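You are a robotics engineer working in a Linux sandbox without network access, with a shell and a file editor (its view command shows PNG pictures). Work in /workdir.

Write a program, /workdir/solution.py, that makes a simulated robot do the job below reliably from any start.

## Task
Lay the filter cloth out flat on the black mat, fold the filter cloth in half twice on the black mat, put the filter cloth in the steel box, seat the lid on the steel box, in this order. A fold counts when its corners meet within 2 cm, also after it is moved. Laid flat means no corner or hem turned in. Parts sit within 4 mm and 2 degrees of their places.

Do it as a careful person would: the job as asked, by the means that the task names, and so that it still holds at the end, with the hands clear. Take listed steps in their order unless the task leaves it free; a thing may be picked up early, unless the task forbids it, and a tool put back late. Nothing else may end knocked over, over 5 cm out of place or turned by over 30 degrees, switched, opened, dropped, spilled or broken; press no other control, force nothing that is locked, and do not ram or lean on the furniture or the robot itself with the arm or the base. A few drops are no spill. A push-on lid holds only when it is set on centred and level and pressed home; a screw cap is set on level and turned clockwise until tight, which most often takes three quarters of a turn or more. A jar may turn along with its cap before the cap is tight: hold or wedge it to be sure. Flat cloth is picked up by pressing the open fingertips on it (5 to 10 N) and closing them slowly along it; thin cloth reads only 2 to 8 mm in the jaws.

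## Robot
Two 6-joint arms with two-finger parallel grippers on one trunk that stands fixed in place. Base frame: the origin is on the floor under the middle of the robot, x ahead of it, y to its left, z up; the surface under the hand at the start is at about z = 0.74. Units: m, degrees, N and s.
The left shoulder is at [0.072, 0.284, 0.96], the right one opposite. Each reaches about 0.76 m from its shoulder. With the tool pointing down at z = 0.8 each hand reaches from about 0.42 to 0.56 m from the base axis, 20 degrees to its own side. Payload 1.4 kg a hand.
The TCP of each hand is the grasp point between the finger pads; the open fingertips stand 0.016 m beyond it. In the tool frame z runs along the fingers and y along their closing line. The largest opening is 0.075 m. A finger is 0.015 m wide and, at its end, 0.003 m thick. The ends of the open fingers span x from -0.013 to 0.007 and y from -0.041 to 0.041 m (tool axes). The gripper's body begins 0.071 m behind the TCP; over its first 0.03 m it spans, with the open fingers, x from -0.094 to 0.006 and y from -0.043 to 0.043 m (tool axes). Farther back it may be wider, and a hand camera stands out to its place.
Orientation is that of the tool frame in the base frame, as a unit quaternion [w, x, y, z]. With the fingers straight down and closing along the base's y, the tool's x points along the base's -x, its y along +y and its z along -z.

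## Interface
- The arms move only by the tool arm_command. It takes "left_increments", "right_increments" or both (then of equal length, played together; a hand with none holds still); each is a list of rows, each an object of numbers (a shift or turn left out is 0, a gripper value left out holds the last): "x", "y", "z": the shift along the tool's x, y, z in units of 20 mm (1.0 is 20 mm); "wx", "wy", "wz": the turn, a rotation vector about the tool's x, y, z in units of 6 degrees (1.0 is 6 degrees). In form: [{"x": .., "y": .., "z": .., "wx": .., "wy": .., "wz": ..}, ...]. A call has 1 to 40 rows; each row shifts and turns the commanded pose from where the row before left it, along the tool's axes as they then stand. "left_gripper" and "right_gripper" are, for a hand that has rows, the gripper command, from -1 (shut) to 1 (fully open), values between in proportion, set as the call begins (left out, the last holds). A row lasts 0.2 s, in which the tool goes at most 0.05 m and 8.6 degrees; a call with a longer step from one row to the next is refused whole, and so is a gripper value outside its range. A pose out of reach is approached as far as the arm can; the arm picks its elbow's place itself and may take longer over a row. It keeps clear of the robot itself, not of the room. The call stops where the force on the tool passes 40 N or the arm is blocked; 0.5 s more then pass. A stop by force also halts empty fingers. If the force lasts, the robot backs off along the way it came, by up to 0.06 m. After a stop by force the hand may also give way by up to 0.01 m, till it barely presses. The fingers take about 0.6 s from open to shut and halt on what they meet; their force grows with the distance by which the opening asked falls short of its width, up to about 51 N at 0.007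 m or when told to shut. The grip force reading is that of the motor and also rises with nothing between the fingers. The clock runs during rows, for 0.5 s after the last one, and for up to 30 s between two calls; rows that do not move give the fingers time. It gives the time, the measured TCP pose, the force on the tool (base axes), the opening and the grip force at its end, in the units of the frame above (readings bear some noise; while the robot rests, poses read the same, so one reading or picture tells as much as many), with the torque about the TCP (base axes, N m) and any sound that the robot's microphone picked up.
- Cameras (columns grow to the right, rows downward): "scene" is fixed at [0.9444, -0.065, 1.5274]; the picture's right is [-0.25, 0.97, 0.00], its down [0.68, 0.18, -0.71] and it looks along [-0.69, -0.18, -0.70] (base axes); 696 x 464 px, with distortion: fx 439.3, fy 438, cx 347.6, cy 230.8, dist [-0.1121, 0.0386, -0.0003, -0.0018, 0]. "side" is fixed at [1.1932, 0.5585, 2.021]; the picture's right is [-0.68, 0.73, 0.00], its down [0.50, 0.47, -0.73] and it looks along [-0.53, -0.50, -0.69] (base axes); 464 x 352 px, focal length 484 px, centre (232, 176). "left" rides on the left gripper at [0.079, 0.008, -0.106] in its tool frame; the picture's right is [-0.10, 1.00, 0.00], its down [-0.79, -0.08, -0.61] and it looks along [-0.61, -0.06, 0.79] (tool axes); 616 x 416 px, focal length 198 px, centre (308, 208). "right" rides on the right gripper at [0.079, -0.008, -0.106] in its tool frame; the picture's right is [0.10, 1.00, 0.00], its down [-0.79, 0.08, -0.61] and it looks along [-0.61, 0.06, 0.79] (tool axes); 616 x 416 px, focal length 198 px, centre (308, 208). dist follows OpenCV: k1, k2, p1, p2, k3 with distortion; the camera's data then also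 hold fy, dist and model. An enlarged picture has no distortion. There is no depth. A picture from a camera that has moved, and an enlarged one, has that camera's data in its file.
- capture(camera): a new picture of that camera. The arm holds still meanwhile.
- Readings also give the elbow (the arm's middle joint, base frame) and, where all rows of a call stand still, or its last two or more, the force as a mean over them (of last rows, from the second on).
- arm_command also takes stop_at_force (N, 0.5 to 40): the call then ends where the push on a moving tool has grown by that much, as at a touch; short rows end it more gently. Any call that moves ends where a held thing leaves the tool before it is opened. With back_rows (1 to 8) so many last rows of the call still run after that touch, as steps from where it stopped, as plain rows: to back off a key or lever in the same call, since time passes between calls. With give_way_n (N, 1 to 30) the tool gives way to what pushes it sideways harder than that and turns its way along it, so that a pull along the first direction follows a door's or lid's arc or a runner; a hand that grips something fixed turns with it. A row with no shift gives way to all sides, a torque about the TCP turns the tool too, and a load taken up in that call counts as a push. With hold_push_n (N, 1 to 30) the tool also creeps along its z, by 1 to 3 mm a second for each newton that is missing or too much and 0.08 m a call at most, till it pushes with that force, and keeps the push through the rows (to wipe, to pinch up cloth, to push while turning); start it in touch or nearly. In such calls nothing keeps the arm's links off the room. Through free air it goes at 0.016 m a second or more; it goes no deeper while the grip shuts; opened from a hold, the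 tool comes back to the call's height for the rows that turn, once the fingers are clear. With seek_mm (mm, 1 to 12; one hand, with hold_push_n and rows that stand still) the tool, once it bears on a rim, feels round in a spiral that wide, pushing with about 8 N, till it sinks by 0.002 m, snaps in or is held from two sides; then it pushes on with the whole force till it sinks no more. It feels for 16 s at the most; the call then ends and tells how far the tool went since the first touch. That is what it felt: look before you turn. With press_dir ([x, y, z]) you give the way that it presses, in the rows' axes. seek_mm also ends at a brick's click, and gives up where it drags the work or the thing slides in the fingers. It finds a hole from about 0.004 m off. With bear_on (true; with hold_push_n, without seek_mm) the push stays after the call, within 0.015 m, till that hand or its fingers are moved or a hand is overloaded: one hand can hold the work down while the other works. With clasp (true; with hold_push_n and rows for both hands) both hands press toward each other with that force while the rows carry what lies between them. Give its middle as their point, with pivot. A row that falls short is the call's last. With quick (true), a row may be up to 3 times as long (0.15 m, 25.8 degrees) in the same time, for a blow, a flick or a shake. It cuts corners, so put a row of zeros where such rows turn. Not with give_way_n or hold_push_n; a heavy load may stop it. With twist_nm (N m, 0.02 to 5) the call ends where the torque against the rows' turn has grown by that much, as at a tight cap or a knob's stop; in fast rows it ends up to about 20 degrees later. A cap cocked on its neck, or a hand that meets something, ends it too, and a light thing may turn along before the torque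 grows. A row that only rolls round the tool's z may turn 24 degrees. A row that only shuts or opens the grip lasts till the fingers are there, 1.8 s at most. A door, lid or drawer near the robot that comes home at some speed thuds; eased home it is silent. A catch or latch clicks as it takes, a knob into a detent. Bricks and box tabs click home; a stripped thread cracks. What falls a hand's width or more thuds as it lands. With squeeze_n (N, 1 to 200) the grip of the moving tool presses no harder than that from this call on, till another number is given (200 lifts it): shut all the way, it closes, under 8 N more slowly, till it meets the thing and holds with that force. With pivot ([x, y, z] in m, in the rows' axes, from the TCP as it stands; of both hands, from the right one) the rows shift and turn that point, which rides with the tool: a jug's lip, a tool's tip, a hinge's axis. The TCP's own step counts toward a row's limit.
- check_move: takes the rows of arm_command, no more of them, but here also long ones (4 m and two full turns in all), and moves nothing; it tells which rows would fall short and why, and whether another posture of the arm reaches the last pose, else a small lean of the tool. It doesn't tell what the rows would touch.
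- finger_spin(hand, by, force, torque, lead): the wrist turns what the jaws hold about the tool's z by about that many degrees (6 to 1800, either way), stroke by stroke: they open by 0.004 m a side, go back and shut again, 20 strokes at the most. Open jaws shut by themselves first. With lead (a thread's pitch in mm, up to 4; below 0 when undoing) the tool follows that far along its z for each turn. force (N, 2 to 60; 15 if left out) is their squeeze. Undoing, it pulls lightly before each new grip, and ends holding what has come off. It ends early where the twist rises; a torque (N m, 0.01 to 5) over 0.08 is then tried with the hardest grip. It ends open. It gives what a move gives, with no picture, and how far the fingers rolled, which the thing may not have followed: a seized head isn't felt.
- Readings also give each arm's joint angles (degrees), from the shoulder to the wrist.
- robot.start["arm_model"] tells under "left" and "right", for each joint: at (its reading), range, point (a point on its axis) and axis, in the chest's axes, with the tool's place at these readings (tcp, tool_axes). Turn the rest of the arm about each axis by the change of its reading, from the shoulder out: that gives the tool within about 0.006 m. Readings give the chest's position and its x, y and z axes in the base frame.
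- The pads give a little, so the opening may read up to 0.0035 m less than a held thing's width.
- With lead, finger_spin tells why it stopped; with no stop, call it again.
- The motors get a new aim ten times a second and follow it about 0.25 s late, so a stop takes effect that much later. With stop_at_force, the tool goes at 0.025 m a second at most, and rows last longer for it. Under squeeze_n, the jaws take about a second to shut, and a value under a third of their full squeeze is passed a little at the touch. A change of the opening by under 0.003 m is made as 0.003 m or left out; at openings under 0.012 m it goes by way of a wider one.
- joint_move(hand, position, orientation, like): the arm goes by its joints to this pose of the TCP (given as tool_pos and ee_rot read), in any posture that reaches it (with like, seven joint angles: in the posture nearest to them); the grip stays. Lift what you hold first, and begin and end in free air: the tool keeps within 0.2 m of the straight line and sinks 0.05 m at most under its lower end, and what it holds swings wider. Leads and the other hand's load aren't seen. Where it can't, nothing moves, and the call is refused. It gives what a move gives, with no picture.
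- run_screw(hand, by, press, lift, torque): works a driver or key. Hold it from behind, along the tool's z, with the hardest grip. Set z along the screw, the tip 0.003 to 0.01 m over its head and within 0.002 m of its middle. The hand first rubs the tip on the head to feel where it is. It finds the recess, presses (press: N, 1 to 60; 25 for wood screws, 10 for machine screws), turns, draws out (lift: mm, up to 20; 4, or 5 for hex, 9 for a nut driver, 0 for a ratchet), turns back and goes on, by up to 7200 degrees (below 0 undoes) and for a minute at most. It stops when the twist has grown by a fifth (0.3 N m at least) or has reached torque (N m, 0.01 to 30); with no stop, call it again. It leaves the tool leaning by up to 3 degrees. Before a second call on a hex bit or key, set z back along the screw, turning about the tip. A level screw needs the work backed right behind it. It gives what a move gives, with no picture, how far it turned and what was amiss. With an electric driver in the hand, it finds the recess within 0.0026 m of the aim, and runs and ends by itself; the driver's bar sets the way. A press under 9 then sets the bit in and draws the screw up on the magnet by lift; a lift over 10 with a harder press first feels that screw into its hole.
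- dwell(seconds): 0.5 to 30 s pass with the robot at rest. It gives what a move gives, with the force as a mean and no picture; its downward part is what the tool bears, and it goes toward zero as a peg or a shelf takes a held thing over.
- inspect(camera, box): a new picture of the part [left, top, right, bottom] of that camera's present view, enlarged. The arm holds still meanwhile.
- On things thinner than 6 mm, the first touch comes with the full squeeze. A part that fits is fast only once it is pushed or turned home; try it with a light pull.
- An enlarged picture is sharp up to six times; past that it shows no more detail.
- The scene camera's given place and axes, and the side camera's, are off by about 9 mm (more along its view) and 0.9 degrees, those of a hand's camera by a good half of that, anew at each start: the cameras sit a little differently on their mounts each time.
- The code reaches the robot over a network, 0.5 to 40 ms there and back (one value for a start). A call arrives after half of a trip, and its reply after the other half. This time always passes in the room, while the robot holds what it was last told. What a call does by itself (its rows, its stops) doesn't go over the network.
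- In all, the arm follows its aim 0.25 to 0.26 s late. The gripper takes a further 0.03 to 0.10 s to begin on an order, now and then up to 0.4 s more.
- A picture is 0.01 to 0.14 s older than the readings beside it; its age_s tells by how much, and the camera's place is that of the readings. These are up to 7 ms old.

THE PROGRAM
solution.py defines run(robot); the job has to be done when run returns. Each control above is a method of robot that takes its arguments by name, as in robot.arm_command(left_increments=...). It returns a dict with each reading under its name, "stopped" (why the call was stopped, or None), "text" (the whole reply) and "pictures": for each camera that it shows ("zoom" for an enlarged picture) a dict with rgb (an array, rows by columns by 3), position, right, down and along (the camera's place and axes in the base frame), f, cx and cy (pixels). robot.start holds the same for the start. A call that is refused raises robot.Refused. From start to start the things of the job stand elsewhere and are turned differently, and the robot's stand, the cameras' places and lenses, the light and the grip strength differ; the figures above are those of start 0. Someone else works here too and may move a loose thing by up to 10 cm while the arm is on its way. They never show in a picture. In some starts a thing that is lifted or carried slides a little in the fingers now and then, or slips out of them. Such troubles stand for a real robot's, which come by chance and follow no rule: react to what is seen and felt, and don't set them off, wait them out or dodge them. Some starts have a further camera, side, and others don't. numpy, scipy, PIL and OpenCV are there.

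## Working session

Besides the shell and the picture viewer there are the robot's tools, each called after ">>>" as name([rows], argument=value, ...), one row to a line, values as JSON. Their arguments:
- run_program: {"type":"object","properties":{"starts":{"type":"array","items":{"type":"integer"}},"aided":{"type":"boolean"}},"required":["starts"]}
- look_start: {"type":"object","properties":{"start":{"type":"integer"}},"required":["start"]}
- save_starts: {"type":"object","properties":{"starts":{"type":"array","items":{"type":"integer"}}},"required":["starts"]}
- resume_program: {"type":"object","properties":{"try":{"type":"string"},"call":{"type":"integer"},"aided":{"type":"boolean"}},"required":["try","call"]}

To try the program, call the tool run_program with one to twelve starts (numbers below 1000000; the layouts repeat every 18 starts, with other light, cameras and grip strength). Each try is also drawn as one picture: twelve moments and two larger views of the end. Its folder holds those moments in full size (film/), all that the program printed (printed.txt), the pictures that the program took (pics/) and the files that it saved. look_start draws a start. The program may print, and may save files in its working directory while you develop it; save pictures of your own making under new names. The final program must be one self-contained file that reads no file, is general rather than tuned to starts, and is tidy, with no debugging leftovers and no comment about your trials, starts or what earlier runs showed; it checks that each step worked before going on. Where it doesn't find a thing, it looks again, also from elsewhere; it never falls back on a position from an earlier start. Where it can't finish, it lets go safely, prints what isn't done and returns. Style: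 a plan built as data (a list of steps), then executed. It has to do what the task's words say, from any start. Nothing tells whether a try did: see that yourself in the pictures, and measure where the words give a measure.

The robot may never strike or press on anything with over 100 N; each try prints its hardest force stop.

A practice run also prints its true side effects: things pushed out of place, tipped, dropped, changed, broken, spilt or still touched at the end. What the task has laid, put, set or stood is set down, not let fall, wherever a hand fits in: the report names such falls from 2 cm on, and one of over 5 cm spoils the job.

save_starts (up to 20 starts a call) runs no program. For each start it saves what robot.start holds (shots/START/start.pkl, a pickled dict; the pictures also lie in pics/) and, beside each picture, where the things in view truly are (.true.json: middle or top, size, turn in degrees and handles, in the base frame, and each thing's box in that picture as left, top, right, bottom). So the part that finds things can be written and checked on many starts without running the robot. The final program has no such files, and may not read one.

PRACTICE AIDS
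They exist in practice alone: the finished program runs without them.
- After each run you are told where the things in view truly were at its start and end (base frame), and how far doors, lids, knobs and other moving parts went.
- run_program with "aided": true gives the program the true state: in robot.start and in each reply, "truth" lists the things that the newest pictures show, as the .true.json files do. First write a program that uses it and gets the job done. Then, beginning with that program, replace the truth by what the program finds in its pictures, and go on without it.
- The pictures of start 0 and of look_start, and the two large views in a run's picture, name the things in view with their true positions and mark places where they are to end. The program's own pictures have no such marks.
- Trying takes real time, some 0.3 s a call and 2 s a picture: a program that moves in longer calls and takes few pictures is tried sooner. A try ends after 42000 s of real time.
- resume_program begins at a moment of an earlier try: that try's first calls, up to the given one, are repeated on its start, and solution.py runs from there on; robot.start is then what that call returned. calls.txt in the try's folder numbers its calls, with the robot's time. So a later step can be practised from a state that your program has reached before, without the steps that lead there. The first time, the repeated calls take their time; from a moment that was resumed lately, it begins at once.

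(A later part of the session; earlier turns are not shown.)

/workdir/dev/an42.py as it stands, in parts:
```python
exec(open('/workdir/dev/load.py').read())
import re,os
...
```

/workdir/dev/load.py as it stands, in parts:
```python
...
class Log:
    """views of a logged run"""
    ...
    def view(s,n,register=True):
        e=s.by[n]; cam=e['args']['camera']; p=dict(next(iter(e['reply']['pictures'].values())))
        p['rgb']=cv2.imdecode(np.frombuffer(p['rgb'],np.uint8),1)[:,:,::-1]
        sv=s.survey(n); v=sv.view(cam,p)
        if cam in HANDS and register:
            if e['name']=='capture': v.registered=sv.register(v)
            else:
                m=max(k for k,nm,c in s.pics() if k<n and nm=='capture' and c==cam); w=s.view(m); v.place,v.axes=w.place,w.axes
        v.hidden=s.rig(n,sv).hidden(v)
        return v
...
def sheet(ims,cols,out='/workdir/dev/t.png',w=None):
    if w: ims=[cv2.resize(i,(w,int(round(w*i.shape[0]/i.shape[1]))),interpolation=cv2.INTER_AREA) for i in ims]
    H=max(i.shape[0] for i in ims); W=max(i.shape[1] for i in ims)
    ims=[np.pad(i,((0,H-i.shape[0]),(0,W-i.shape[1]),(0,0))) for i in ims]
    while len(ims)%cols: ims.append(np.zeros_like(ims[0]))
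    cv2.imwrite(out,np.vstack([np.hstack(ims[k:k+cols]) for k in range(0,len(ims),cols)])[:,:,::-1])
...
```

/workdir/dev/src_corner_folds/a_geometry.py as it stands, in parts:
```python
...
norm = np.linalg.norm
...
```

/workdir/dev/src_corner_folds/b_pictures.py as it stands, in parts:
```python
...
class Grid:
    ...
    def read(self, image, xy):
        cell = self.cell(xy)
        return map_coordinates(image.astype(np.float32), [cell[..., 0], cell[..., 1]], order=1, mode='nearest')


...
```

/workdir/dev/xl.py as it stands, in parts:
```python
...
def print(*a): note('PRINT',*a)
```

```bash
cd /workdir && cat > dev/an43.py <<'E'
import re,os,numpy as np
rows=[]
for run in sorted(os.listdir('/workdir/runs')):
    if not re.match(r'0(1[89]|2[014])_',run): continue
    C=None; press={}; swept={}; step=''
    for l in open(f'/workdir/runs/{run}/notes.txt'):
        if '####' in l: step='S' if 'lay the' in l else 'F2' if 'again' in l else 'F1' if 'fold' in l else 'B'
        m=re.search(r'== area [\d.]+ open ([\d.]+) top [\d.]+ (\[\[.*?\]\])',l)
        if m: C=np.array(eval(m.group(2))); o=float(m.group(1))
        P=re.findall(r'press (\w) \[ *(\S+?) +(\S+?) *\] in (\S+) face (\S+) tilt (\S+) z(\S+) off (\S+),(\S+) F(\S+)',l)
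        if P: press={p[0]:[float(x) for x in p[1:]] for p in P}; order=[p[0] for p in P]
        S=re.findall(r'w(\d+) lag (\S+) z(\S+)',l)
        if S and 'swept' in l: swept=dict(zip(order,S))
        if re.search(r'\] +held ',l) and C is not None and (step=='S' or run[:3] in('018','019','020') and step=='F1'):
            for h,w,z,pinch,tool in re.findall(r'(\w) w(\d+) z(\S+) pinch (\S+) tool (\[\[.*?\]\])',l):
                p=press[h]; d=np.linalg.norm(C[:,:2]-p[:2],axis=1); k=d.argmin(); t=eval(tool)[0]
                if d[k]>14 or int(w)<10: continue
                u=np.array([np.cos(np.radians(p[2])),np.sin(np.radians(p[2]))])
                rows.append((t[2],f"{run[1:3]}_{run[9:]:2} {step:2} {h} k{k} open{o:.2f} prez{C[k,2]:3} seen-true{(np.array(p[:2])-C[k,:2])@u:4.0f} tilt{p[4]:3.0f} z{p[5]:3.0f} off{p[6]:3.0f},{p[7]:3.0f} F{p[8]:3.0f} w{w} sw{swept.get(h,'   ')[1:]} pinch{pinch} tool{t}"))
for r in sorted(rows): print(r[1])
E
python3 dev/an43.py | awk 'NR%2==0' | cut -c1-150; python3 dev/an43.py | wc -l
```

```text
20_7  S  l k1 open0.41 prez  9 seen-true  -4 tilt  0 z -2 off -3, -2 F  7 w23 sw('8', '-1.8') pinch24 tool[9, -1, -30]
21_14 S  l k1 open0.54 prez 26 seen-true   4 tilt 12 z -0 off -1,  0 F  9 w28 sw('9', '0.9') pinch23 tool[4, 0, -26]
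24_10 S  l k2 open0.33 prez 21 seen-true   0 tilt  0 z -4 off -3, -1 F  8 w18 sw('4', '-3.4') pinch28 tool[5, -1, -26]
21_4  S  l k1 open0.51 prez 11 seen-true   1 tilt 36 z  4 off  2, -3 F  3 w20 sw('17', '8.9') pinch15 tool[2, -4, -25]
21_10 S  l k2 open0.41 prez 13 seen-true  -1 tilt  0 z -3 off -2, -0 F  7 w20 sw('6', '-2.8') pinch26 tool[-2, -1, -24]
24_12 S  l k2 open0.48 prez 11 seen-true  -1 tilt  0 z -4 off -6, -2 F  8 w18 sw('4', '-3.1') pinch28 tool[4, -1, -23]
20_10 S  l k2 open0.73 prez  1 seen-true  -1 tilt  0 z -2 off -4, -2 F 10 w20 sw('9', '-1.6') pinch23 tool[-2, 0, -19]
21_12 S  l k0 open0.28 prez  2 seen-true   3 tilt  0 z -3 off -4, -3 F  7 w19 sw('4', '-2.1') pinch28 tool[3, -1, -19]
20_10 S  r k1 open0.54 prez 21 seen-true  -1 tilt  6 z -1 off -2, -0 F 10 w20 sw('7', '-1.0') pinch25 tool[-1, 1, -18]
21_15 S  l k3 open0.48 prez  4 seen-true  -1 tilt  0 z -2 off  1, -1 F  7 w20 sw('8', '-0.5') pinch24 tool[1, 2, -18]
20_8  S  l k2 open0.87 prez  3 seen-true  -0 tilt  0 z -2 off -4, -2 F 10 w19 sw('6', '-1.2') pinch26 tool[-2, 1, -17]
24_8  S  r k3 open0.96 prez  9 seen-true  -1 tilt  6 z -1 off  1,  5 F  7 w19 sw('6', '-0.2') pinch26 tool[-4, 1, -17]
20_5  S  l k2 open0.93 prez  8 seen-true  -5 tilt  0 z -1 off  3,  0 F 11 w17 sw('3', '-1.3') pinch29 tool[-6, 1, -16]
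24_8  S  l k1 open0.49 prez  5 seen-true  -1 tilt  0 z -1 off  2, -1 F  7 w19 sw('10', '0.3') pinch22 tool[1, -1, -16]
20_14 S  l k2 open0.65 prez  2 seen-true  -1 tilt  0 z -2 off  3, -2 F  8 w18 sw('7', '-0.9') pinch25 tool[-4, 1, -15]
21_10 S  l k1 open0.53 prez  4 seen-true  -0 tilt  0 z -1 off  1, -1 F 11 w20 sw('7', '-0.1') pinch25 tool[5, -3, -15]
21_15 S  r k0 open0.48 prez  5 seen-true   0 tilt  0 z -1 off  2,  2 F  9 w20 sw('7', '-1.1') pinch25 tool[-5, 1, -15]
20_13 F1 l k2 open0.98 prez 17 seen-true -10 tilt 22 z  0 off -0, -1 F  8 w18 sw('7', '3.0') pinch25 tool[-2, -2, -14]
20_2  S  r k1 open0.33 prez  7 seen-true  -1 tilt  0 z  2 off -1, -2 F  9 w20 sw('8', '2.7') pinch24 tool[6, -1, -14]
20_8  S  l k2 open0.28 prez  1 seen-true   1 tilt  0 z -0 off  0,  0 F  7 w19 sw('8', '0.4') pinch24 tool[-5, -1, -14]
24_7  S  l k0 open0.37 prez  6 seen-true  -2 tilt  0 z -3 off -4, -3 F  9 w17 sw('1', '-1.8') pinch31 tool[-5, 0, -14]
20_12 F1 r k0 open0.99 prez  4 seen-true   4 tilt 28 z  4 off  2,  1 F  7 w18 sw('16', '2.7') pinch16 tool[2, 0, -13]
20_17 S  l k2 open0.98 prez  2 seen-true  -2 tilt  0 z -3 off -4, -3 F 10 w19 sw('9', '-2.0') pinch23 tool[4, 0, -13]
21_10 S  l k0 open0.92 prez 13 seen-true  -5 tilt  0 z  3 off  0,  5 F  6 w20 sw('13', '1.9') pinch19 tool[-3, 1, -13]
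24_5  S  l k2 open0.36 prez 13 seen-true  -1 tilt  0 z -3 off -3, -0 F  8 w19 sw('7', '-2.1') pinch25 tool[3, 1, -13]
20_14 S  r k0 open0.98 prez  8 seen-true   0 tilt 22 z  3 off -1,  3 F  8 w18 sw('11', '3.7') pinch21 tool[4, -2, -12]
24_10 S  l k2 open0.27 prez  1 seen-true   1 tilt  0 z -1 off  1,  1 F  9 w18 sw('6', '-0.5') pinch26 tool[3, -2, -12]
24_17 S  l k3 open0.31 prez  2 seen-true   1 tilt  0 z -0 off  3, -4 F  9 w19 sw('4', '1.2') pinch28 tool[-12, 2, -12]
24_7  S  l k0 open0.78 prez  4 seen-true  -2 tilt  0 z -1 off -0, -3 F 11 w19 sw('24', '-0.7') pinch8 tool[1, -1, -12]
20_13 S  l k3 open0.71 prez 12 seen-true  -0 tilt 18 z  3 off  0, -1 F  8 w24 sw('10', '3.3') pinch22 tool[0, -1, -11]
20_5  S  r k1 open0.67 prez  1 seen-true  -1 tilt  0 z  0 off  1,  1 F  9 w23 sw('8', '0.5') pinch24 tool[-1, 0, -11]
21_13 S  l k0 open0.76 prez -1 seen-true  -1 tilt  0 z -1 off  1, -4 F  8 w18 sw('4', '-1.1') pinch28 tool[0, 0, -11]
24_15 S  l k2 open0.22 prez -1 seen-true   1 tilt  0 z -2 off  1,  2 F  8 w18 sw('5', '-1.7') pinch27 tool[-1, -3, -11]
20_14 S  l k2 open1.00 prez  3 seen-true   3 tilt 30 z  5 off  1, -0 F  6 w18 sw('10', '0.6') pinch22 tool[-1, 0, -10]
20_17 S  l k3 open0.35 prez 17 seen-true -11 tilt  0 z -1 off -3, -3 F  6 w25 sw('9', '-0.6') pinch23 tool[-2, -1, -10]
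24_5  S  l k2 open0.51 prez  9 seen-true  -2 tilt  0 z -0 off -1, -1 F  9 w25 sw('4', '0.9') pinch28 tool[5, 1, -10]
20_10 S  r k1 open0.68 prez 10 seen-true  -1 tilt  0 z -2 off -4,  1 F  8 w18 sw('6', '-1.8') pinch26 tool[6, 0, -9]
20_5  S  r k1 open0.93 prez  9 seen-true -13 tilt  0 z -2 off  1, -1 F 12 w19 sw('4', '-2.4') pinch28 tool[-1, 3, -9]
20_8  S  r k0 open0.87 prez  1 seen-true  -1 tilt  6 z -1 off -1,  4 F  8 w15 sw('7', '0.0') pinch25 tool[-1, 2, -9]
21_8  S  r k0 open1.00 prez  3 seen-true  -2 tilt  0 z -3 off -6, -0 F  8 w15 sw('6', '-2.5') pinch26 tool[0, 3, -9]
24_5  S  l k2 open0.29 prez  1 seen-true   1 tilt  0 z  0 off -0,  1 F  7 w17 sw('9', '1.0') pinch23 tool[2, -3, -9]
20_4  S  l k2 open0.27 prez  1 seen-true   1 tilt  0 z -0 off  3,  2 F  7 w18 sw('8', '0.4') pinch24 tool[0, 2, -8]
24_10 S  l k3 open0.70 prez 11 seen-true -11 tilt  8 z  4 off -4,  1 F  6 w17 sw('11', '3.7') pinch21 tool[0, -2, -8]
20_13 S  l k3 open0.98 prez  6 seen-true -11 tilt  0 z -2 off -6, -1 F 10 w18 sw('9', '-1.4') pinch23 tool[-1, 0, -7]
20_8  F1 l k1 open0.98 prez 14 seen-true   1 tilt 30 z  3 off -6,  2 F 10 w15 sw('16', '2.2') pinch16 tool[-12, -4, -7]
21_8  S  r k0 open0.99 prez  8 seen-true  -4 tilt  0 z -3 off -6, -1 F  8 w15 sw('9', '-2.6') pinch23 tool[2, 2, -7]
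20_12 F1 l k3 open0.99 prez  3 seen-true  -2 tilt 20 z  1 off -0,  3 F  2 w19 sw('8', '1.2') pinch24 tool[3, -1, -6]
20_13 S  r k0 open0.71 prez  1 seen-true  -1 tilt  0 z -3 off  1,  2 F  7 w18 sw('6', '-1.3') pinch26 tool[8, 0, -6]
21_1  S  l k2 open0.28 prez  1 seen-true   0 tilt  0 z -1 off  1,  2 F  9 w17 sw('7', '-0.3') pinch25 tool[-2, -2, -6]
20_13 S  l k2 open0.56 prez 16 seen-true   3 tilt  0 z -3 off -5, -1 F  7 w27 sw('5', '-3.2') pinch27 tool[11, -1, -5]
20_5  S  r k1 open0.98 prez  1 seen-true  -8 tilt  0 z -4 off -0, -1 F 10 w19 sw('2', '-4.3') pinch30 tool[-1, 1, -5]
24_1  S  l k3 open0.29 prez  0 seen-true  -1 tilt  0 z -2 off  1, -2 F  3 w22 sw('3', '-2.1') pinch29 tool[-2, 1, -5]
20_8  F1 r k1 open0.98 prez  5 seen-true  -1 tilt 26 z  1 off  3,  6 F  8 w23 sw('4', '1.7') pinch28 tool[-2, 2, -4]
20_14 S  r k1 open0.65 prez  1 seen-true  -0 tilt  8 z  1 off  2,  3 F  8 w24 sw('8', '2.6') pinch24 tool[-3, -2, -3]
20_5  S  l k3 open0.29 prez -1 seen-true  -2 tilt  0 z -4 off  1,  0 F  8 w23 sw('6', '-3.4') pinch26 tool[2, 0, -3]
20_7  F1 r k0 open0.98 prez  2 seen-true  -1 tilt 26 z  2 off -0,  1 F 10 w19 sw('7', '3.1') pinch25 tool[-7, -1, -3]
21_14 S  l k2 open0.29 prez -1 seen-true   1 tilt  0 z -3 off  1, -0 F  9 w18 sw('7', '-1.9') pinch25 tool[0, 4, -3]
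21_7  S  l k1 open0.67 prez  3 seen-true   0 tilt 14 z  2 off  0, -2 F  8 w19 sw('10', '2.7') pinch22 tool[-2, -1, -3]
24_12 S  r k3 open0.48 prez  1 seen-true   0 tilt 22 z  3 off -1,  1 F 11 w29 sw('8', '3.7') pinch24 tool[3, -1, -3]
24_5  S  l k2 open0.52 prez  7 seen-true   1 tilt  0 z -0 off -4, -4 F  9 w25 sw('12', '1.0') pinch20 tool[-4, 2, -3]
20_1  S  r k0 open0.92 prez  6 seen-true   1 tilt 22 z  3 off -6, -5 F  6 w17 sw('9', '5.3') pinch23 tool[10, -2, -2]
20_13 S  r k0 open0.98 prez  1 seen-true  -1 tilt  0 z -2 off -5, -1 F 12 w18 sw('8', '-1.2') pinch24 tool[-1, 1, -2]
20_17 S  r k1 open0.98 prez  1 seen-true   1 tilt  0 z -2 off -5,  0 F 10 w19 sw('7', '-1.2') pinch25 tool[0, 3, -2]
20_2  S  r k2 open0.71 prez  1 seen-true   8 tilt 30 z  5 off  0,  2 F  6 w16 sw('16', '4.1') pinch16 tool[2, -2, -2]
21_5  S  l k3 open0.29 prez -1 seen-true  -1 tilt  0 z -4 off -5, -2 F  7 w23 sw('3', '-3.2') pinch29 tool[0, 0, -2]
24_8  S  l k2 open0.96 prez  5 seen-true   6 tilt 24 z  3 off -1, -3 F  8 w15 sw('16', '1.7') pinch16 tool[6, -2, -2]
20_5  S  l k3 open0.98 prez  1 seen-true   2 tilt 18 z  3 off  1,  1 F  2 w23 sw('10', '2.0') pinch22 tool[-1, 1, -1]
21_10 S  l k2 open0.27 prez  1 seen-true   1 tilt  0 z -1 off  4,  2 F 10 w20 sw('6', '-0.5') pinch26 tool[-2, -2, -1]
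21_4  S  l k2 open0.27 prez  1 seen-true   0 tilt  0 z -1 off  3,  1 F  7 w18 sw('7', '0.1') pinch25 tool[1, 2, -1]
21_8  S  r k0 open0.53 prez  1 seen-true  -1 tilt  0 z -2 off  0,  0 F  8 w19 sw('8', '-1.6') pinch24 tool[-5, 0, -1]
24_2  S  l k0 open0.34 prez -1 seen-true  -3 tilt  0 z -1 off  0, -1 F  8 w24 sw('4', '-1.1') pinch28 tool[-2, 0, -1]
20_1  S  l k2 open0.38 prez 16 seen-true  -0 tilt  0 z -3 off -5, -1 F  6 w22 sw('3', '-1.8') pinch29 tool[-3, 0, 0]
20_2  S  l k2 open0.21 prez  1 seen-true  -1 tilt  8 z  1 off -1, -2 F  8 w20 sw('8', '2.3') pinch24 tool[-5, 25, 0]
20_7  S  r k3 open0.60 prez  1 seen-true  -1 tilt 16 z  2 off  0, -4 F  6 w19 sw('4', '3.1') pinch28 tool[9, -1, 0]
20_1  F1 l k3 open0.99 prez  1 seen-true  -2 tilt 34 z  3 off  3, -3 F  8 w17 sw('13', '3.3') pinch19 tool[5, 0, 1]
20_14 S  l k3 open0.98 prez  1 seen-true   5 tilt 28 z  3 off -0,  3 F  5 w18 sw('11', '1.2') pinch21 tool[2, 0, 1]
21_13 S  r k2 open0.42 prez  1 seen-true   0 tilt  0 z -0 off -2,  4 F  8 w21 sw('8', '1.3') pinch24 tool[-4, 0, 1]
21_17 S  r k1 open0.55 prez  1 seen-true  -1 tilt  8 z  2 off  1, -1 F  9 w19 sw('8', '2.3') pinch24 tool[-2, -2, 1]
24_1  S  r k0 open0.39 prez  1 seen-true  -1 tilt  0 z  1 off -1,  1 F 10 w20 sw('8', '0.5') pinch24 tool[0, -1, 1]
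24_4  S  l k2 open0.34 prez 16 seen-true  -1 tilt  0 z -2 off -3, -2 F  8 w20 sw('9', '-1.0') pinch23 tool[6, 0, 1]
20_1  S  l k2 open0.99 prez  1 seen-true   1 tilt 22 z  0 off  1, -4 F  6 w20 sw('5', '2.7') pinch27 tool[-1, 0, 2]
20_13 F1 r k1 open0.98 prez  6 seen-true -10 tilt 22 z  1 off  0,  4 F 10 w21 sw('6', '1.0') pinch26 tool[1, 1, 2]
20_5  F1 l k3 open0.99 prez  1 seen-true  -1 tilt 22 z  3 off -1,  1 F  1 w23 sw('8', '2.2') pinch24 tool[-3, 6, 2]
24_14 S  r k1 open0.41 prez  1 seen-true   1 tilt  0 z  1 off -3,  3 F  7 w24 sw('7', '2.1') pinch25 tool[-3, -1, 2]
20_1  S  l k3 open1.00 prez  1 seen-true  -2 tilt 26 z  3 off  0, -2 F  5 w17 sw('9', '2.9') pinch23 tool[2, 1, 3]
20_17 F1 l k3 open0.99 prez  1 seen-true  -8 tilt 20 z  1 off  0, -3 F  1 w23 sw('11', '0.6') pinch21 tool[-3, -1, 3]
20_5  S  l k2 open0.67 prez  2 seen-true   0 tilt 12 z  2 off  4, -2 F  8 w17 sw('9', '2.2') pinch23 tool[-5, 3, 3]
21_1  S  l k3 open0.68 prez  1 seen-true   0 tilt 22 z  2 off  0,  1 F  8 w22 sw('11', '2.5') pinch21 tool[1, 2, 4]
20_2  F1 r k1 open1.00 prez  1 seen-true  -2 tilt 26 z  4 off -1,  1 F  5 w20 sw('7', '3.7') pinch25 tool[0, -3, 5]
20_14 S  l k3 open0.99 prez  1 seen-true  -6 tilt 28 z  1 off  3, -6 F  9 w18 sw('8', '1.0') pinch24 tool[-5, -1, 6]
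20_4  F1 r k3 open1.00 prez  1 seen-true  -1 tilt 22 z  3 off  3,  3 F  2 w22 sw('7', '1.5') pinch25 tool[-8, 2, 6]
21_2  S  l k1 open0.60 prez  1 seen-true   2 tilt 26 z  4 off  2, -2 F 10 w16 sw('9', '4.5') pinch23 tool[0, 2, 6]
20_12 S  r k1 open0.42 prez  1 seen-true   0 tilt 24 z  3 off  2,  3 F  7 w21 sw('9', '4.1') pinch23 tool[-2, 0, 7]
21_13 S  r k1 open0.76 prez  2 seen-true   0 tilt 20 z  1 off  0,  3 F  6 w21 sw('10', '2.7') pinch22 tool[0, -3, 10]
189
```

```bash
cd /workdir && for r in $(ls runs | grep -E '^0(13|14|15|16|17|18|20)_'); do awk -v R=$r '/####/{p=($0~/again/ || $0~/put the/)} /== area/{last=$0} p&&/####/{print R, "BEFORE", last} p&&/(held|down|== area|hanging|laid in)/{print "    " $0}' runs/$r/notes.txt 2>/dev/null; done | cut -c1-230 | sed 's/, /,/g' | head -90
```

```text
020_start1 BEFORE [226 301s] == area 0.0520 open 0.510 top 0.756 [[-116,-130,11],[-129,-127,4],[-123,186,8],[-102,176,11]] D [15,23,304,306,313,316]
    [236 321s]    held l w25 z12 pinch 29 tool [[88,-83,-3],[88,-90,-2]] r w25 z12 pinch 26 tool [[1,-3,-4],[5,-2,-9]]
    [245 337s]    down l w25 z13 pinch 29 tool [[101,81,-3],[103,85,-6]] r w25 z18 pinch 26 tool [[1,0,-5],[4,1,-9]]
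    [255 351s] == area 0.0239 open 0.260 top 0.770 [[-117,-128,5],[-129,-129,6],[-127,-133,11],[-106,-153,1]] D [7,12,13,28,31,34]
020_start1 BEFORE [255 351s] == area 0.0239 open 0.260 top 0.770 [[-117,-128,5],[-129,-129,6],[-127,-133,11],[-106,-153,1]] D [7,12,13,28,31,34]
    [263 366s]    held r w25 z11 pinch 21 tool [[-5,2,2],[2,1,-6],[-10,1,0],[-34,-17,5]]
    [266 370s]    hanging r w22 z268 pinch 21 tool [[-7,0,-2],[5,1,-6],[-13,2,14],[-11,-12,41]]
    [272 376s]    laid in r w22 z20 pinch 21 tool [[2,2,-6],[-10,2,-2],[-23,10,12],[-44,20,20]]
    [280 385s] == area 0.0181 open 0.280 top 0.790 [[-141,-370,6],[-172,-372,6],[-178,-382,4],[-117,-375,4]] D [12,25,31,39,55,61]
020_start12 BEFORE [157 209s] == area 0.0507 open 0.500 top 0.757 [[-183,-132,1],[-174,-131,1],[-170,195,1],[-179,182,11]] D [9,19,313,314,326,327]
    [167 228s]    held l w24 z10 pinch 28 tool [[108,-64,3],[98,-82,-8]] r w18 z10 pinch 26 tool [[3,-2,-12],[-1,7,11]]
    [174 238s]    down l w24 z14 pinch 28 tool [[74,111,8],[99,84,34]] r w14 z14 pinch 26 tool [[1,-1,-14],[17,0,4]]
    [183 250s] == area 0.0265 open 0.280 top 0.776 [[-178,-129,1],[-173,-131,1],[-158,-95,6],[-166,-172,1]] D [5,39,40,42,45,78]
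020_start12 BEFORE [183 250s] == area 0.0265 open 0.280 top 0.776 [[-178,-129,1],[-173,-131,1],[-158,-95,6],[-166,-172,1]] D [5,39,40,42,45,78]
    [194 269s]    held r w0 z13 pinch -7 tool [[2,8,14],[36,33,7],[40,30,4],[52,68,4]]
    [209 287s]    held r w80 z10 pinch -3 tool [[-1,6,12],[33,30,6],[38,28,3],[50,66,4]]
    [212 292s]    hanging r w80 z289 pinch -3 tool [[182,-104,231],[225,-40,212],[213,-77,220],[218,-79,218]]
    [218 298s]    laid in r w80 z17 pinch -3 tool [[161,151,-13],[194,177,-20],[198,175,-22],[208,213,-24]]
    [226 307s] == area 0.0266 open 0.280 top 0.776 [[-178,-129,1],[-173,-131,1],[-158,-95,6],[-168,-173,1]] D [5,39,40,42,45,79]
020_start12 BEFORE [226 307s] == area 0.0266 open 0.280 top 0.776 [[-178,-129,1],[-173,-131,1],[-158,-95,6],[-168,-173,1]] D [5,39,40,42,45,79]
    [237 326s]    held r w2 z10 pinch -6 tool [[0,9,12],[33,36,5],[37,34,3],[48,71,2]]
    [252 344s]    held r w78 z11 pinch 3 tool [[1,2,12],[36,27,5],[40,25,3],[52,62,5]]
    [255 349s]    hanging r w78 z289 pinch 3 tool [[183,-105,230],[226,-42,212],[214,-78,219],[219,-80,217]]
    [261 355s]    laid in r w78 z19 pinch 3 tool [[164,150,-18],[197,177,-26],[202,175,-28],[211,212,-31]]
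    [269 365s] == area 0.0266 open 0.280 top 0.776 [[-178,-129,1],[-173,-131,1],[-158,-96,6],[-168,-174,1]] D [5,38,39,43,46,79]
020_start12 BEFORE [269 365s] == area 0.0266 open 0.280 top 0.776 [[-178,-129,1],[-173,-131,1],[-158,-96,6],[-168,-174,1]] D [5,38,39,43,46,79]
    [277 380s]    held r w19 z11 pinch -10 tool [[1,13,13],[34,39,5],[39,37,3],[50,74,1]]
    [280 384s]    hanging r w19 z288 pinch -10 tool [[184,-102,230],[226,-37,212],[215,-73,220],[219,-75,218]]
    [286 391s]    laid in r w19 z17 pinch -10 tool [[163,148,-19],[195,176,-26],[200,174,-28],[209,212,-31]]
    [294 400s] == area 0.0266 open 0.280 top 0.776 [[-178,-129,1],[-173,-131,1],[-158,-96,6],[-170,-174,1]] D [5,38,39,43,46,79]
020_start12 BEFORE [294 400s] == area 0.0266 open 0.280 top 0.776 [[-178,-129,1],[-173,-131,1],[-158,-96,6],[-170,-174,1]] D [5,38,39,43,46,79]
    [305 418s]    held r w0 z14 pinch -7 tool [[1,8,15],[35,34,8],[39,32,6],[50,69,5]]
    [317 433s]    held r w80 z11 pinch -4 tool [[3,8,12],[36,34,5],[41,31,3],[52,68,3]]
    [320 438s]    hanging r w80 z289 pinch -4 tool [[225,-40,213],[184,-105,231],[214,-76,221],[219,-78,219]]
    [326 444s]    laid in r w80 z16 pinch -4 tool [[165,150,-21],[197,178,-28],[202,176,-30],[210,214,-33]]
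    [334 454s] == area 0.0266 open 0.280 top 0.776 [[-178,-129,1],[-173,-131,1],[-158,-96,6],[-170,-174,1]] D [5,38,39,43,46,79]
020_start13 BEFORE [245 327s] == area 0.0516 open 0.520 top 0.760 [[-186,-135,2],[-188,-118,18],[-203,185,7],[-186,182,1]] D [18,23,300,304,317,320]
    [255 344s]    held l w27 z10 pinch 30 tool [[85,-80,-4],[100,-77,6]] r w18 z8 pinch 27 tool [[-5,-3,-4],[-1,13,6]]
    [262 355s]    down l w27 z17 pinch 30 tool [[93,67,5],[-62,92,-63]] r w18 z17 pinch 27 tool [[-10,1,-6],[13,14,-7]]
    [271 363s] == area 0.0269 open 0.280 top 0.778 [[-187,-135,1],[-189,-117,13],[-177,-168,8],[-49,0,17]] D [22,35,53,182,194,211]
020_start13 BEFORE [271 363s] == area 0.0269 open 0.280 top 0.778 [[-187,-135,1],[-189,-117,13],[-177,-168,8],[-49,0,17]] D [22,35,53,182,194,211]
    [279 378s]    held r w30 z15 pinch 33 tool [[0,2,-15],[55,-159,34],[49,-169,54],[19,-185,64]]
    [282 383s]    hanging r w30 z303 pinch 33 tool [[3,2,-16],[97,-9,170],[53,2,199],[21,31,204]]
    [288 391s]    laid in r w30 z22 pinch 33 tool [[1,0,-17],[-29,-121,41],[12,-144,7],[45,-175,9]]
    [296 400s] == area 0.0200 open 0.230 top 0.789 [[-175,-344,16],[-130,-347,27],[-78,-364,9],[-17,-231,27]] D [46,58,99,147,162,195]
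020_start14 BEFORE [249 349s] == area 0.0506 open 0.500 top 0.770 [[-126,-148,1],[-123,-140,12],[-142,167,11],[-122,166,8]] D [14,20,306,308,314,316]
    [259 370s]    held l w24 z11 pinch 29 tool [[82,-66,2],[80,-91,8]] r w18 z10 pinch 25 tool [[-1,10,0],[-24,3,12]]
    [267 386s]    down l w24 z14 pinch 29 tool [[-42,70,-85],[102,73,16]] r w18 z13 pinch 25 tool [[-4,-3,1],[-8,-9,8]]
    [276 398s] == area 0.0265 open 0.270 top 0.770 [[-126,-148,1],[-126,-144,7],[-136,-169,1],[9,-20,22]] D [7,23,28,184,187,209]
020_start14 BEFORE [276 398s] == area 0.0265 open 0.270 top 0.770 [[-126,-148,1],[-126,-144,7],[-136,-169,1],[9,-20,22]] D [7,23,28,184,187,209]
    [283 413s] !! stopped in row 4 (right hand): the held thing left the tool; the commanded pose is now the measured one
    [284 413s]    held r w0 z12 pinch 9 tool [[-3,-11,9],[5,12,15],[8,17,13],[-1,195,51]]
    [295 429s]    held r w0 z30 pinch 43 tool [[21,-30,6],[18,-35,9],[6,-56,4],[48,142,59]]
    [309 457s]    held r w0 z36 pinch 38 tool [[17,-36,14],[13,-41,16],[-1,-61,10],[54,133,69]]
    [317 467s] == area 0.0267 open 0.280 top 0.770 [[-126,-148,1],[-125,-142,4],[-137,-170,1],[8,-20,22]] D [7,25,31,181,186,210]
020_start17 BEFORE [282 374s] == area 0.0538 open 0.530 top 0.761 [[-174,-129,19],[-164,-135,1],[-183,183,2],[-197,161,13]] D [21,28,291,298,313,319]
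    [292 392s]    held l w25 z11 pinch 32 tool [[76,-86,0],[93,-67,7]] r w27 z9 pinch 24 tool [[-3,-2,-4],[-13,12,16]]
    [299 404s]    down l w25 z13 pinch 32 tool [[-20,102,-16],[97,57,12]] r w27 z13 pinch 24 tool [[-11,-2,-10],[17,-10,-6]]
    [308 411s] == area 0.0285 open 0.290 top 0.770 [[-186,-136,12],[-165,-137,1],[-87,-22,7],[-157,-163,1]] D [24,27,41,139,151,158]
020_start17 BEFORE [308 411s] == area 0.0285 open 0.290 top 0.770 [[-186,-136,12],[-165,-137,1],[-87,-22,7],[-157,-163,1]] D [24,27,41,139,151,158]
    [316 426s]    held r w19 z8 pinch 15 tool [[-93,61,20],[-85,-83,-27],[-110,-73,-16],[-124,-83,-20]]
    [319 430s]    hanging r w17 z186 pinch 15 tool [[-4,-60,115],[70,-36,112],[-69,-34,123],[41,-23,172]]
    [325 435s]    laid in r w17 z48 pinch 15 tool [[-17,3,36],[19,-7,45],[51,-19,46],[55,45,67]]
    [333 445s] == area 0.0151 open 0.210 top 0.824 [[-199,-173,1],[-153,-123,1],[-136,-209,14],[-167,-188,5]] D [36,39,67,68,74,89]
020_start2 BEFORE [145 194s] == area 0.0517 open 0.520 top 0.758 [[-205,201,16],[-239,-94,15],[-206,-122,1],[-198,202,2]] D [16,45,297,299,323,324]
    [155 213s]    held l w20 z11 pinch 27 tool [[-3,-14,-3],[-40,-17,24]] r w24 z11 pinch 27 tool [[95,61,5],[89,106,6]]
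    [176 235s] == area 0.0247 open 0.260 top 0.776 [[-218,203,11],[-164,171,17],[-173,110,23],[-198,202,1]] D [22,49,62,63,98,104]
020_start4 BEFORE [163 224s] == area 0.0557 open 0.540 top 0.758 [[-213,-104,1],[-169,213,-1],[-203,202,13],[-229,-96,13]] D [22,38,299,306,315,320]
    [173 243s]    held l w20 z8 pinch 29 tool [[-15,5,-10],[-14,3,14]] r w22 z12 pinch 30 tool [[92,77,6],[87,95,-10]]
    [181 256s]    down l w20 z14 pinch 29 tool [[18,9,-14],[-22,-4,-13]] r w22 z12 pinch 30 tool [[-10,-82,-42],[98,-55,39]]
    [190 265s] == area 0.0300 open 0.300 top 0.770 [[-91,100,15],[-169,213,-1],[-217,199,13],[-186,244,-1]] D [35,52,56,138,160,173]
020_start4 BEFORE [190 265s] == area 0.0300 open 0.300 top 0.770 [[-91,100,15],[-169,213,-1],[-217,199,13],[-186,244,-1]] D [35,52,56,138,160,173]
    [198 279s]    held r w20 z12 pinch 41 tool [[-2,-1,5],[4,-5,9],[42,26,-22],[26,-125,34]]
    [201 284s]    hanging r w20 z278 pinch 41 tool [[-3,2,3],[55,0,274],[165,62,225],[-24,289,289]]
    [207 292s]    laid in r w20 z22 pinch 41 tool [[-2,2,0],[-44,-29,31],[-71,127,18],[-94,-144,82]]
    [215 301s] == area 0.0383 open 0.330 top 0.802 [[36,-270,0],[-188,-105,7],[-94,-230,12],[-162,-249,15]] D [71,137,147,156,200,278]
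```

```bash
cd /workdir && cat dev/x14.py; for r in $(ls runs | grep -E '^02[234]_'); do awk -v R=$r 'NR<4&&/\{/{print R, $0} /####/{p=($0~/again/)} p&&/(press|swept|held )/{print "    " $0}' runs/$r/notes.txt 2>/dev/null; done | cut -c1-230 | sed 's/, /,/g' | head -70
```

```text
def experiment(spy,rig,resumed):
    import time as T
    note('wall',int(T.time())); spy.dwell(seconds=4); note('wall',int(T.time()))
    [178 221s] TRIAL off0 press12 open30 inset16(14) tilt30 z4.4 F16 w20/20 pic177 hem [[6,6],[5,7],[36,2],[16,7]] closed [-1,-17,0,15] lifted [-1,-35,2,33]
    [192 238s] TRIAL off-50 press22 open30 inset16(15) tilt30 z3.3 F27 w20/20 pic191 hem [[-21,4],[3,7],[-11,6],[34,7]] closed [0,0,32,1] lifted [0,0,31,1]
    [206 259s] TRIAL off-100 press12 open30 inset4(3) tilt-0 z-0.4 F17 w20/18 pic205 hem [[-28,4],[-4,7],[-28,6],[26,7]] closed [0,0,17,3] lifted [0,0,17,1]
    [220 280s] TRIAL off40 press22 open30 inset16(16) tilt0 z-0.8 F28 w17/17 pic219 hem [[-15,4],[9,7],[-13,5],[40,7]] closed [-7,0,0,-1] lifted [-27,0,-1,-1]
    [235 297s] TRIAL off-25 press5 open30 inset7(4) tilt30 z4.9 F11 w20/20 pic234 hem [[-26,3],[6,7],[-18,4],[35,7]] closed [0,0,5,-1] lifted [0,0,27,-1]
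    [249 316s] TRIAL off-75 press12 open60 inset16(17) tilt0 z0.7 F20 w27/27 pic248 hem [[-32,3],[1,7],[-41,4],[30,7]] closed [0,0,-5,0] lifted [0,0,-7,1]
    [203 241s] press l [  5. 101.] in -116 face -26 tilt 0 z-1 off -2,2 F10 | press r [-68. -41.] in 154 face 64 tilt 28 z0 off -3,2 F12 |
    [204 244s]   swept w22 lag 9 z2.9 w6 lag 2 z0.9
    [205 246s] !! stopped in row 3 (right hand): the held thing left the tool; the commanded pose is now the measured one
    [207 246s]    held l w22 z14 pinch 27 tool [[-135,19,1],[138,15,10]] r w2 z12 pinch -2 tool [[-114,133,73],[-123,-140,68]]
    [220 259s] press r [-64. -42.] in 154 face 64 tilt 28 z1 off -3,0 F11 |
    [221 261s]   swept w26 lag 0 z0.5
    [223 262s]    held r w35 z13 pinch -0 tool [[-106,137,70],[-116,-137,65]]
    [163 196s] TRIAL off0 press22 open30 inset16(19) tilt0 z-1.9 F28 w24/24 pic162 hem [[1,1],[3,2],[15,7],[18,18]] closed [0,-14,0,11] lifted [-1,-32,0,25]
    [178 213s] TRIAL off-50 press5 open30 inset4(1) tilt30 z2.9 F10 w0/0 pic177 hem [[-23,1],[0,4],[-6,2],[14,7]] closed [0,0,0,0] lifted [0,0,0,0]
    [193 232s] TRIAL off-100 press22 open60 inset16(13) tilt30 z2.6 F27 w33/33 pic192 hem [[-26,1],[-3,4],[-10,2],[10,7]] closed [0,0,35,27] lifted [-10,-15,36,73]
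    [208 249s] TRIAL off-25 press12 open30 inset2(-1) tilt42 z3.1 F16 w18/18 pic207 hem [[-29,1],[-10,4],[8,1],[-14,15]] closed [0,0,0,1] lifted [-6,0,0,0]
    [222 269s] TRIAL off-75 press12 open20 inset10(8) tilt30 z5.3 F17 w0/0 pic221 hem [[-43,1],[-13,4],[5,1],[-17,14]] closed [0,0,0,3] lifted [0,0,0,0]
    [139 177s] !! stopped in row 1 (left hand): the held thing left the tool; the commanded pose is now the measured one
    [143 178s] TRIAL off0 press5 open30 inset5(2) tilt42 z-0.3 F9 w2/0 pic142 hem [[0,3],[2,7],[26,1],[3,5]] closed [0,0,0,0] lifted [0,0,0,0]
    [158 196s] TRIAL off-50 press12 open30 inset0(0) tilt0 z-4.0 F18 w15/13 pic157 hem [[-1,3],[2,7],[26,1],[3,3]] closed [0,-12,0,18] lifted [0,-22,-1,32]
    [173 218s] TRIAL off-100 press12 open30 inset16(17) tilt0 z-3.5 F17 w20/20 pic172 hem [[-6,3],[-26,6],[-22,1],[21,1]] closed [0,0,8,0] lifted [0,0,3,0]
    [188 236s] TRIAL off-25 press22 open30 inset4(2) tilt30 z-5.5 F24 w22/20 pic187 hem [[0,3],[-20,6],[-20,1],[25,1]] closed [0,0,-2,0] lifted [0,-18,10,0]
    [203 252s] TRIAL off-75 press2 open30 inset3(5) tilt20 z0.7 F9 w22/22 pic202 hem [[-4,3],[-41,3],[-31,1],[21,1]] closed [0,0,18,0] lifted [0,0,41,0]
    [184 227s] press l [ 14. 100.] in -115 face -25 tilt 16 z4 off -1,-4 F9 | press r [-57. -39.] in 155 face 65 tilt 28 z3 off -3,0 F12 |
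    [185 230s]   swept w24 lag 9 z3.8 w0 lag 2 z3.2
    [186 232s] !! stopped in row 3 (right hand): the held thing left the tool; the commanded pose is now the measured one
    [188 232s]    held l w20 z16 pinch 27 tool [[-129,10,44],[142,33,-37]] r w0 z8 pinch -2 tool [[-114,-144,57],[-131,139,73]]
    [201 245s] press r [-54. -41.] in 155 face 65 tilt 28 z2 off -3,-1 F11 |
    [202 247s]   swept w40 lag -1 z3.0
    [204 249s]    held r w20 z12 pinch 1 tool [[-107,-145,60],[-120,139,74]]
    [195 235s] press l [11. 96.] in -117 face -27 tilt 12 z0 off 1,0 F10 | press r [-67. -46.] in 153 face 63 tilt 28 z0 off -3,-0 F11 |
    [196 239s]   swept w20 lag 5 z0.5 w43 lag -3 z0.5
    [199 241s]    held l w20 z29 pinch 31 tool [[-131,22,57],[-132,27,58]] r w20 z11 pinch 3 tool [[-124,136,69],[-111,-160,67]]
    [202 248s] !! stopped in row 5 (left hand): the held thing left the tool; the commanded pose is now the measured one
    [204 248s] TRIAL off0 press5 open30 inset5(2) tilt42 z4.7 F9 w0/0 pic203 hem [[25,18],[12,26],[5,1],[7,2]] closed [-2,-2,0,3] lifted [-2,-2,0,3]
    [219 267s] TRIAL off-50 press12 open30 inset0(2) tilt0 z0.1 F17 w19/17 pic218 hem [[23,18],[10,27],[4,1],[4,3]] closed [12,-18,0,10] lifted [12,-25,0,28]
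    [234 284s] TRIAL off-100 press12 open30 inset16(18) tilt0 z-0.5 F16 w21/21 pic233 hem [[-19,9],[11,14],[-13,1],[4,3]] closed [0,0,22,0] lifted [0,0,38,0]
    [249 302s] TRIAL off40 press12 open45 inset8(7) tilt30 z3.5 F16 w21/21 pic248 hem [[-18,9],[12,14],[-19,1],[5,5]] closed [-29,-2,-1,0] lifted [-39,-1,-1,0]
    [264 320s] TRIAL off-25 press22 open30 inset4(2) tilt30 z1.7 F25 w21/21 pic263 hem [[-29,3],[10,13],[-18,1],[5,5]] closed [0,0,-1,0] lifted [-6,0,-1,0]
    [279 337s] TRIAL off-75 press2 open30 inset3(4) tilt20 z2.7 F10 w21/21 pic278 hem [[-39,6],[8,13],[-27,1],[3,6]] closed [0,0,10,1] lifted [0,0,47,1]
    [205 249s] press l [  6. 100.] in -118 face -28 tilt 0 z-1 off 1,1 F9 | press r [-74. -41.] in 152 face 62 tilt 28 z1 off -3,1 F11 |
    [206 252s]   swept w23 lag 8 z3.5 w46 lag 1 z1.8
    [209 254s]    held l w23 z7 pinch 28 tool [[153,18,0],[153,21,3]] r w46 z11 pinch -1 tool [[-119,154,70],[-114,-158,70]]
```

```bash
cd /workdir && cat > dev/an44.py <<'E'
exec(open('/workdir/dev/load.py').read())
import re,os
rows=[]
for run in sorted(os.listdir('/workdir/runs')):
    if not re.match(r'02[14]_',run): continue
    for l in open(f'/workdir/runs/{run}/notes.txt'):
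        if '####' in l: step='S' if 'lay the' in l else 'x'
        m=re.match(r'\[(\d+) \d+s\] +held ',l)
        if m and step=='S':
            H=re.findall(r'(\w) w(\d+) z(\S+) pinch (\S+) tool (\[\[.*?\]\])',l)
            for i,(h,w,z,pinch,tool) in enumerate(H):
                t=eval(tool)[0]
                if abs(t[1])<5 and abs(t[0])<8 and int(w)>10: rows.append((t[2],run,int(m.group(1))-len(H)+1+i,w))
rows.sort(); rows=[rows[int(i)] for i in np.linspace(0,len(rows)-1,20)]; ims=[]; L={}
for z,run,n,w in rows:
    G=Log(run); p=next(iter(G.by[n]['reply']['pictures'].values())); im=cv2.imdecode(np.frombuffer(p['rgb'],np.uint8),1)[:,:,::-1].copy()
    im=np.uint8(255*(im/255.)**.7); im=cv2.resize(im[:,108:508],(400,416)); cv2.putText(im,f'{run[1:3]}_{run[9:]} {n} z{z} w{w}',(4,16),0,.55,(0,255,255),2); ims.append(im)
sheet(ims,5)
E
python3 dev/an44.py
```

```text
(no output)
```

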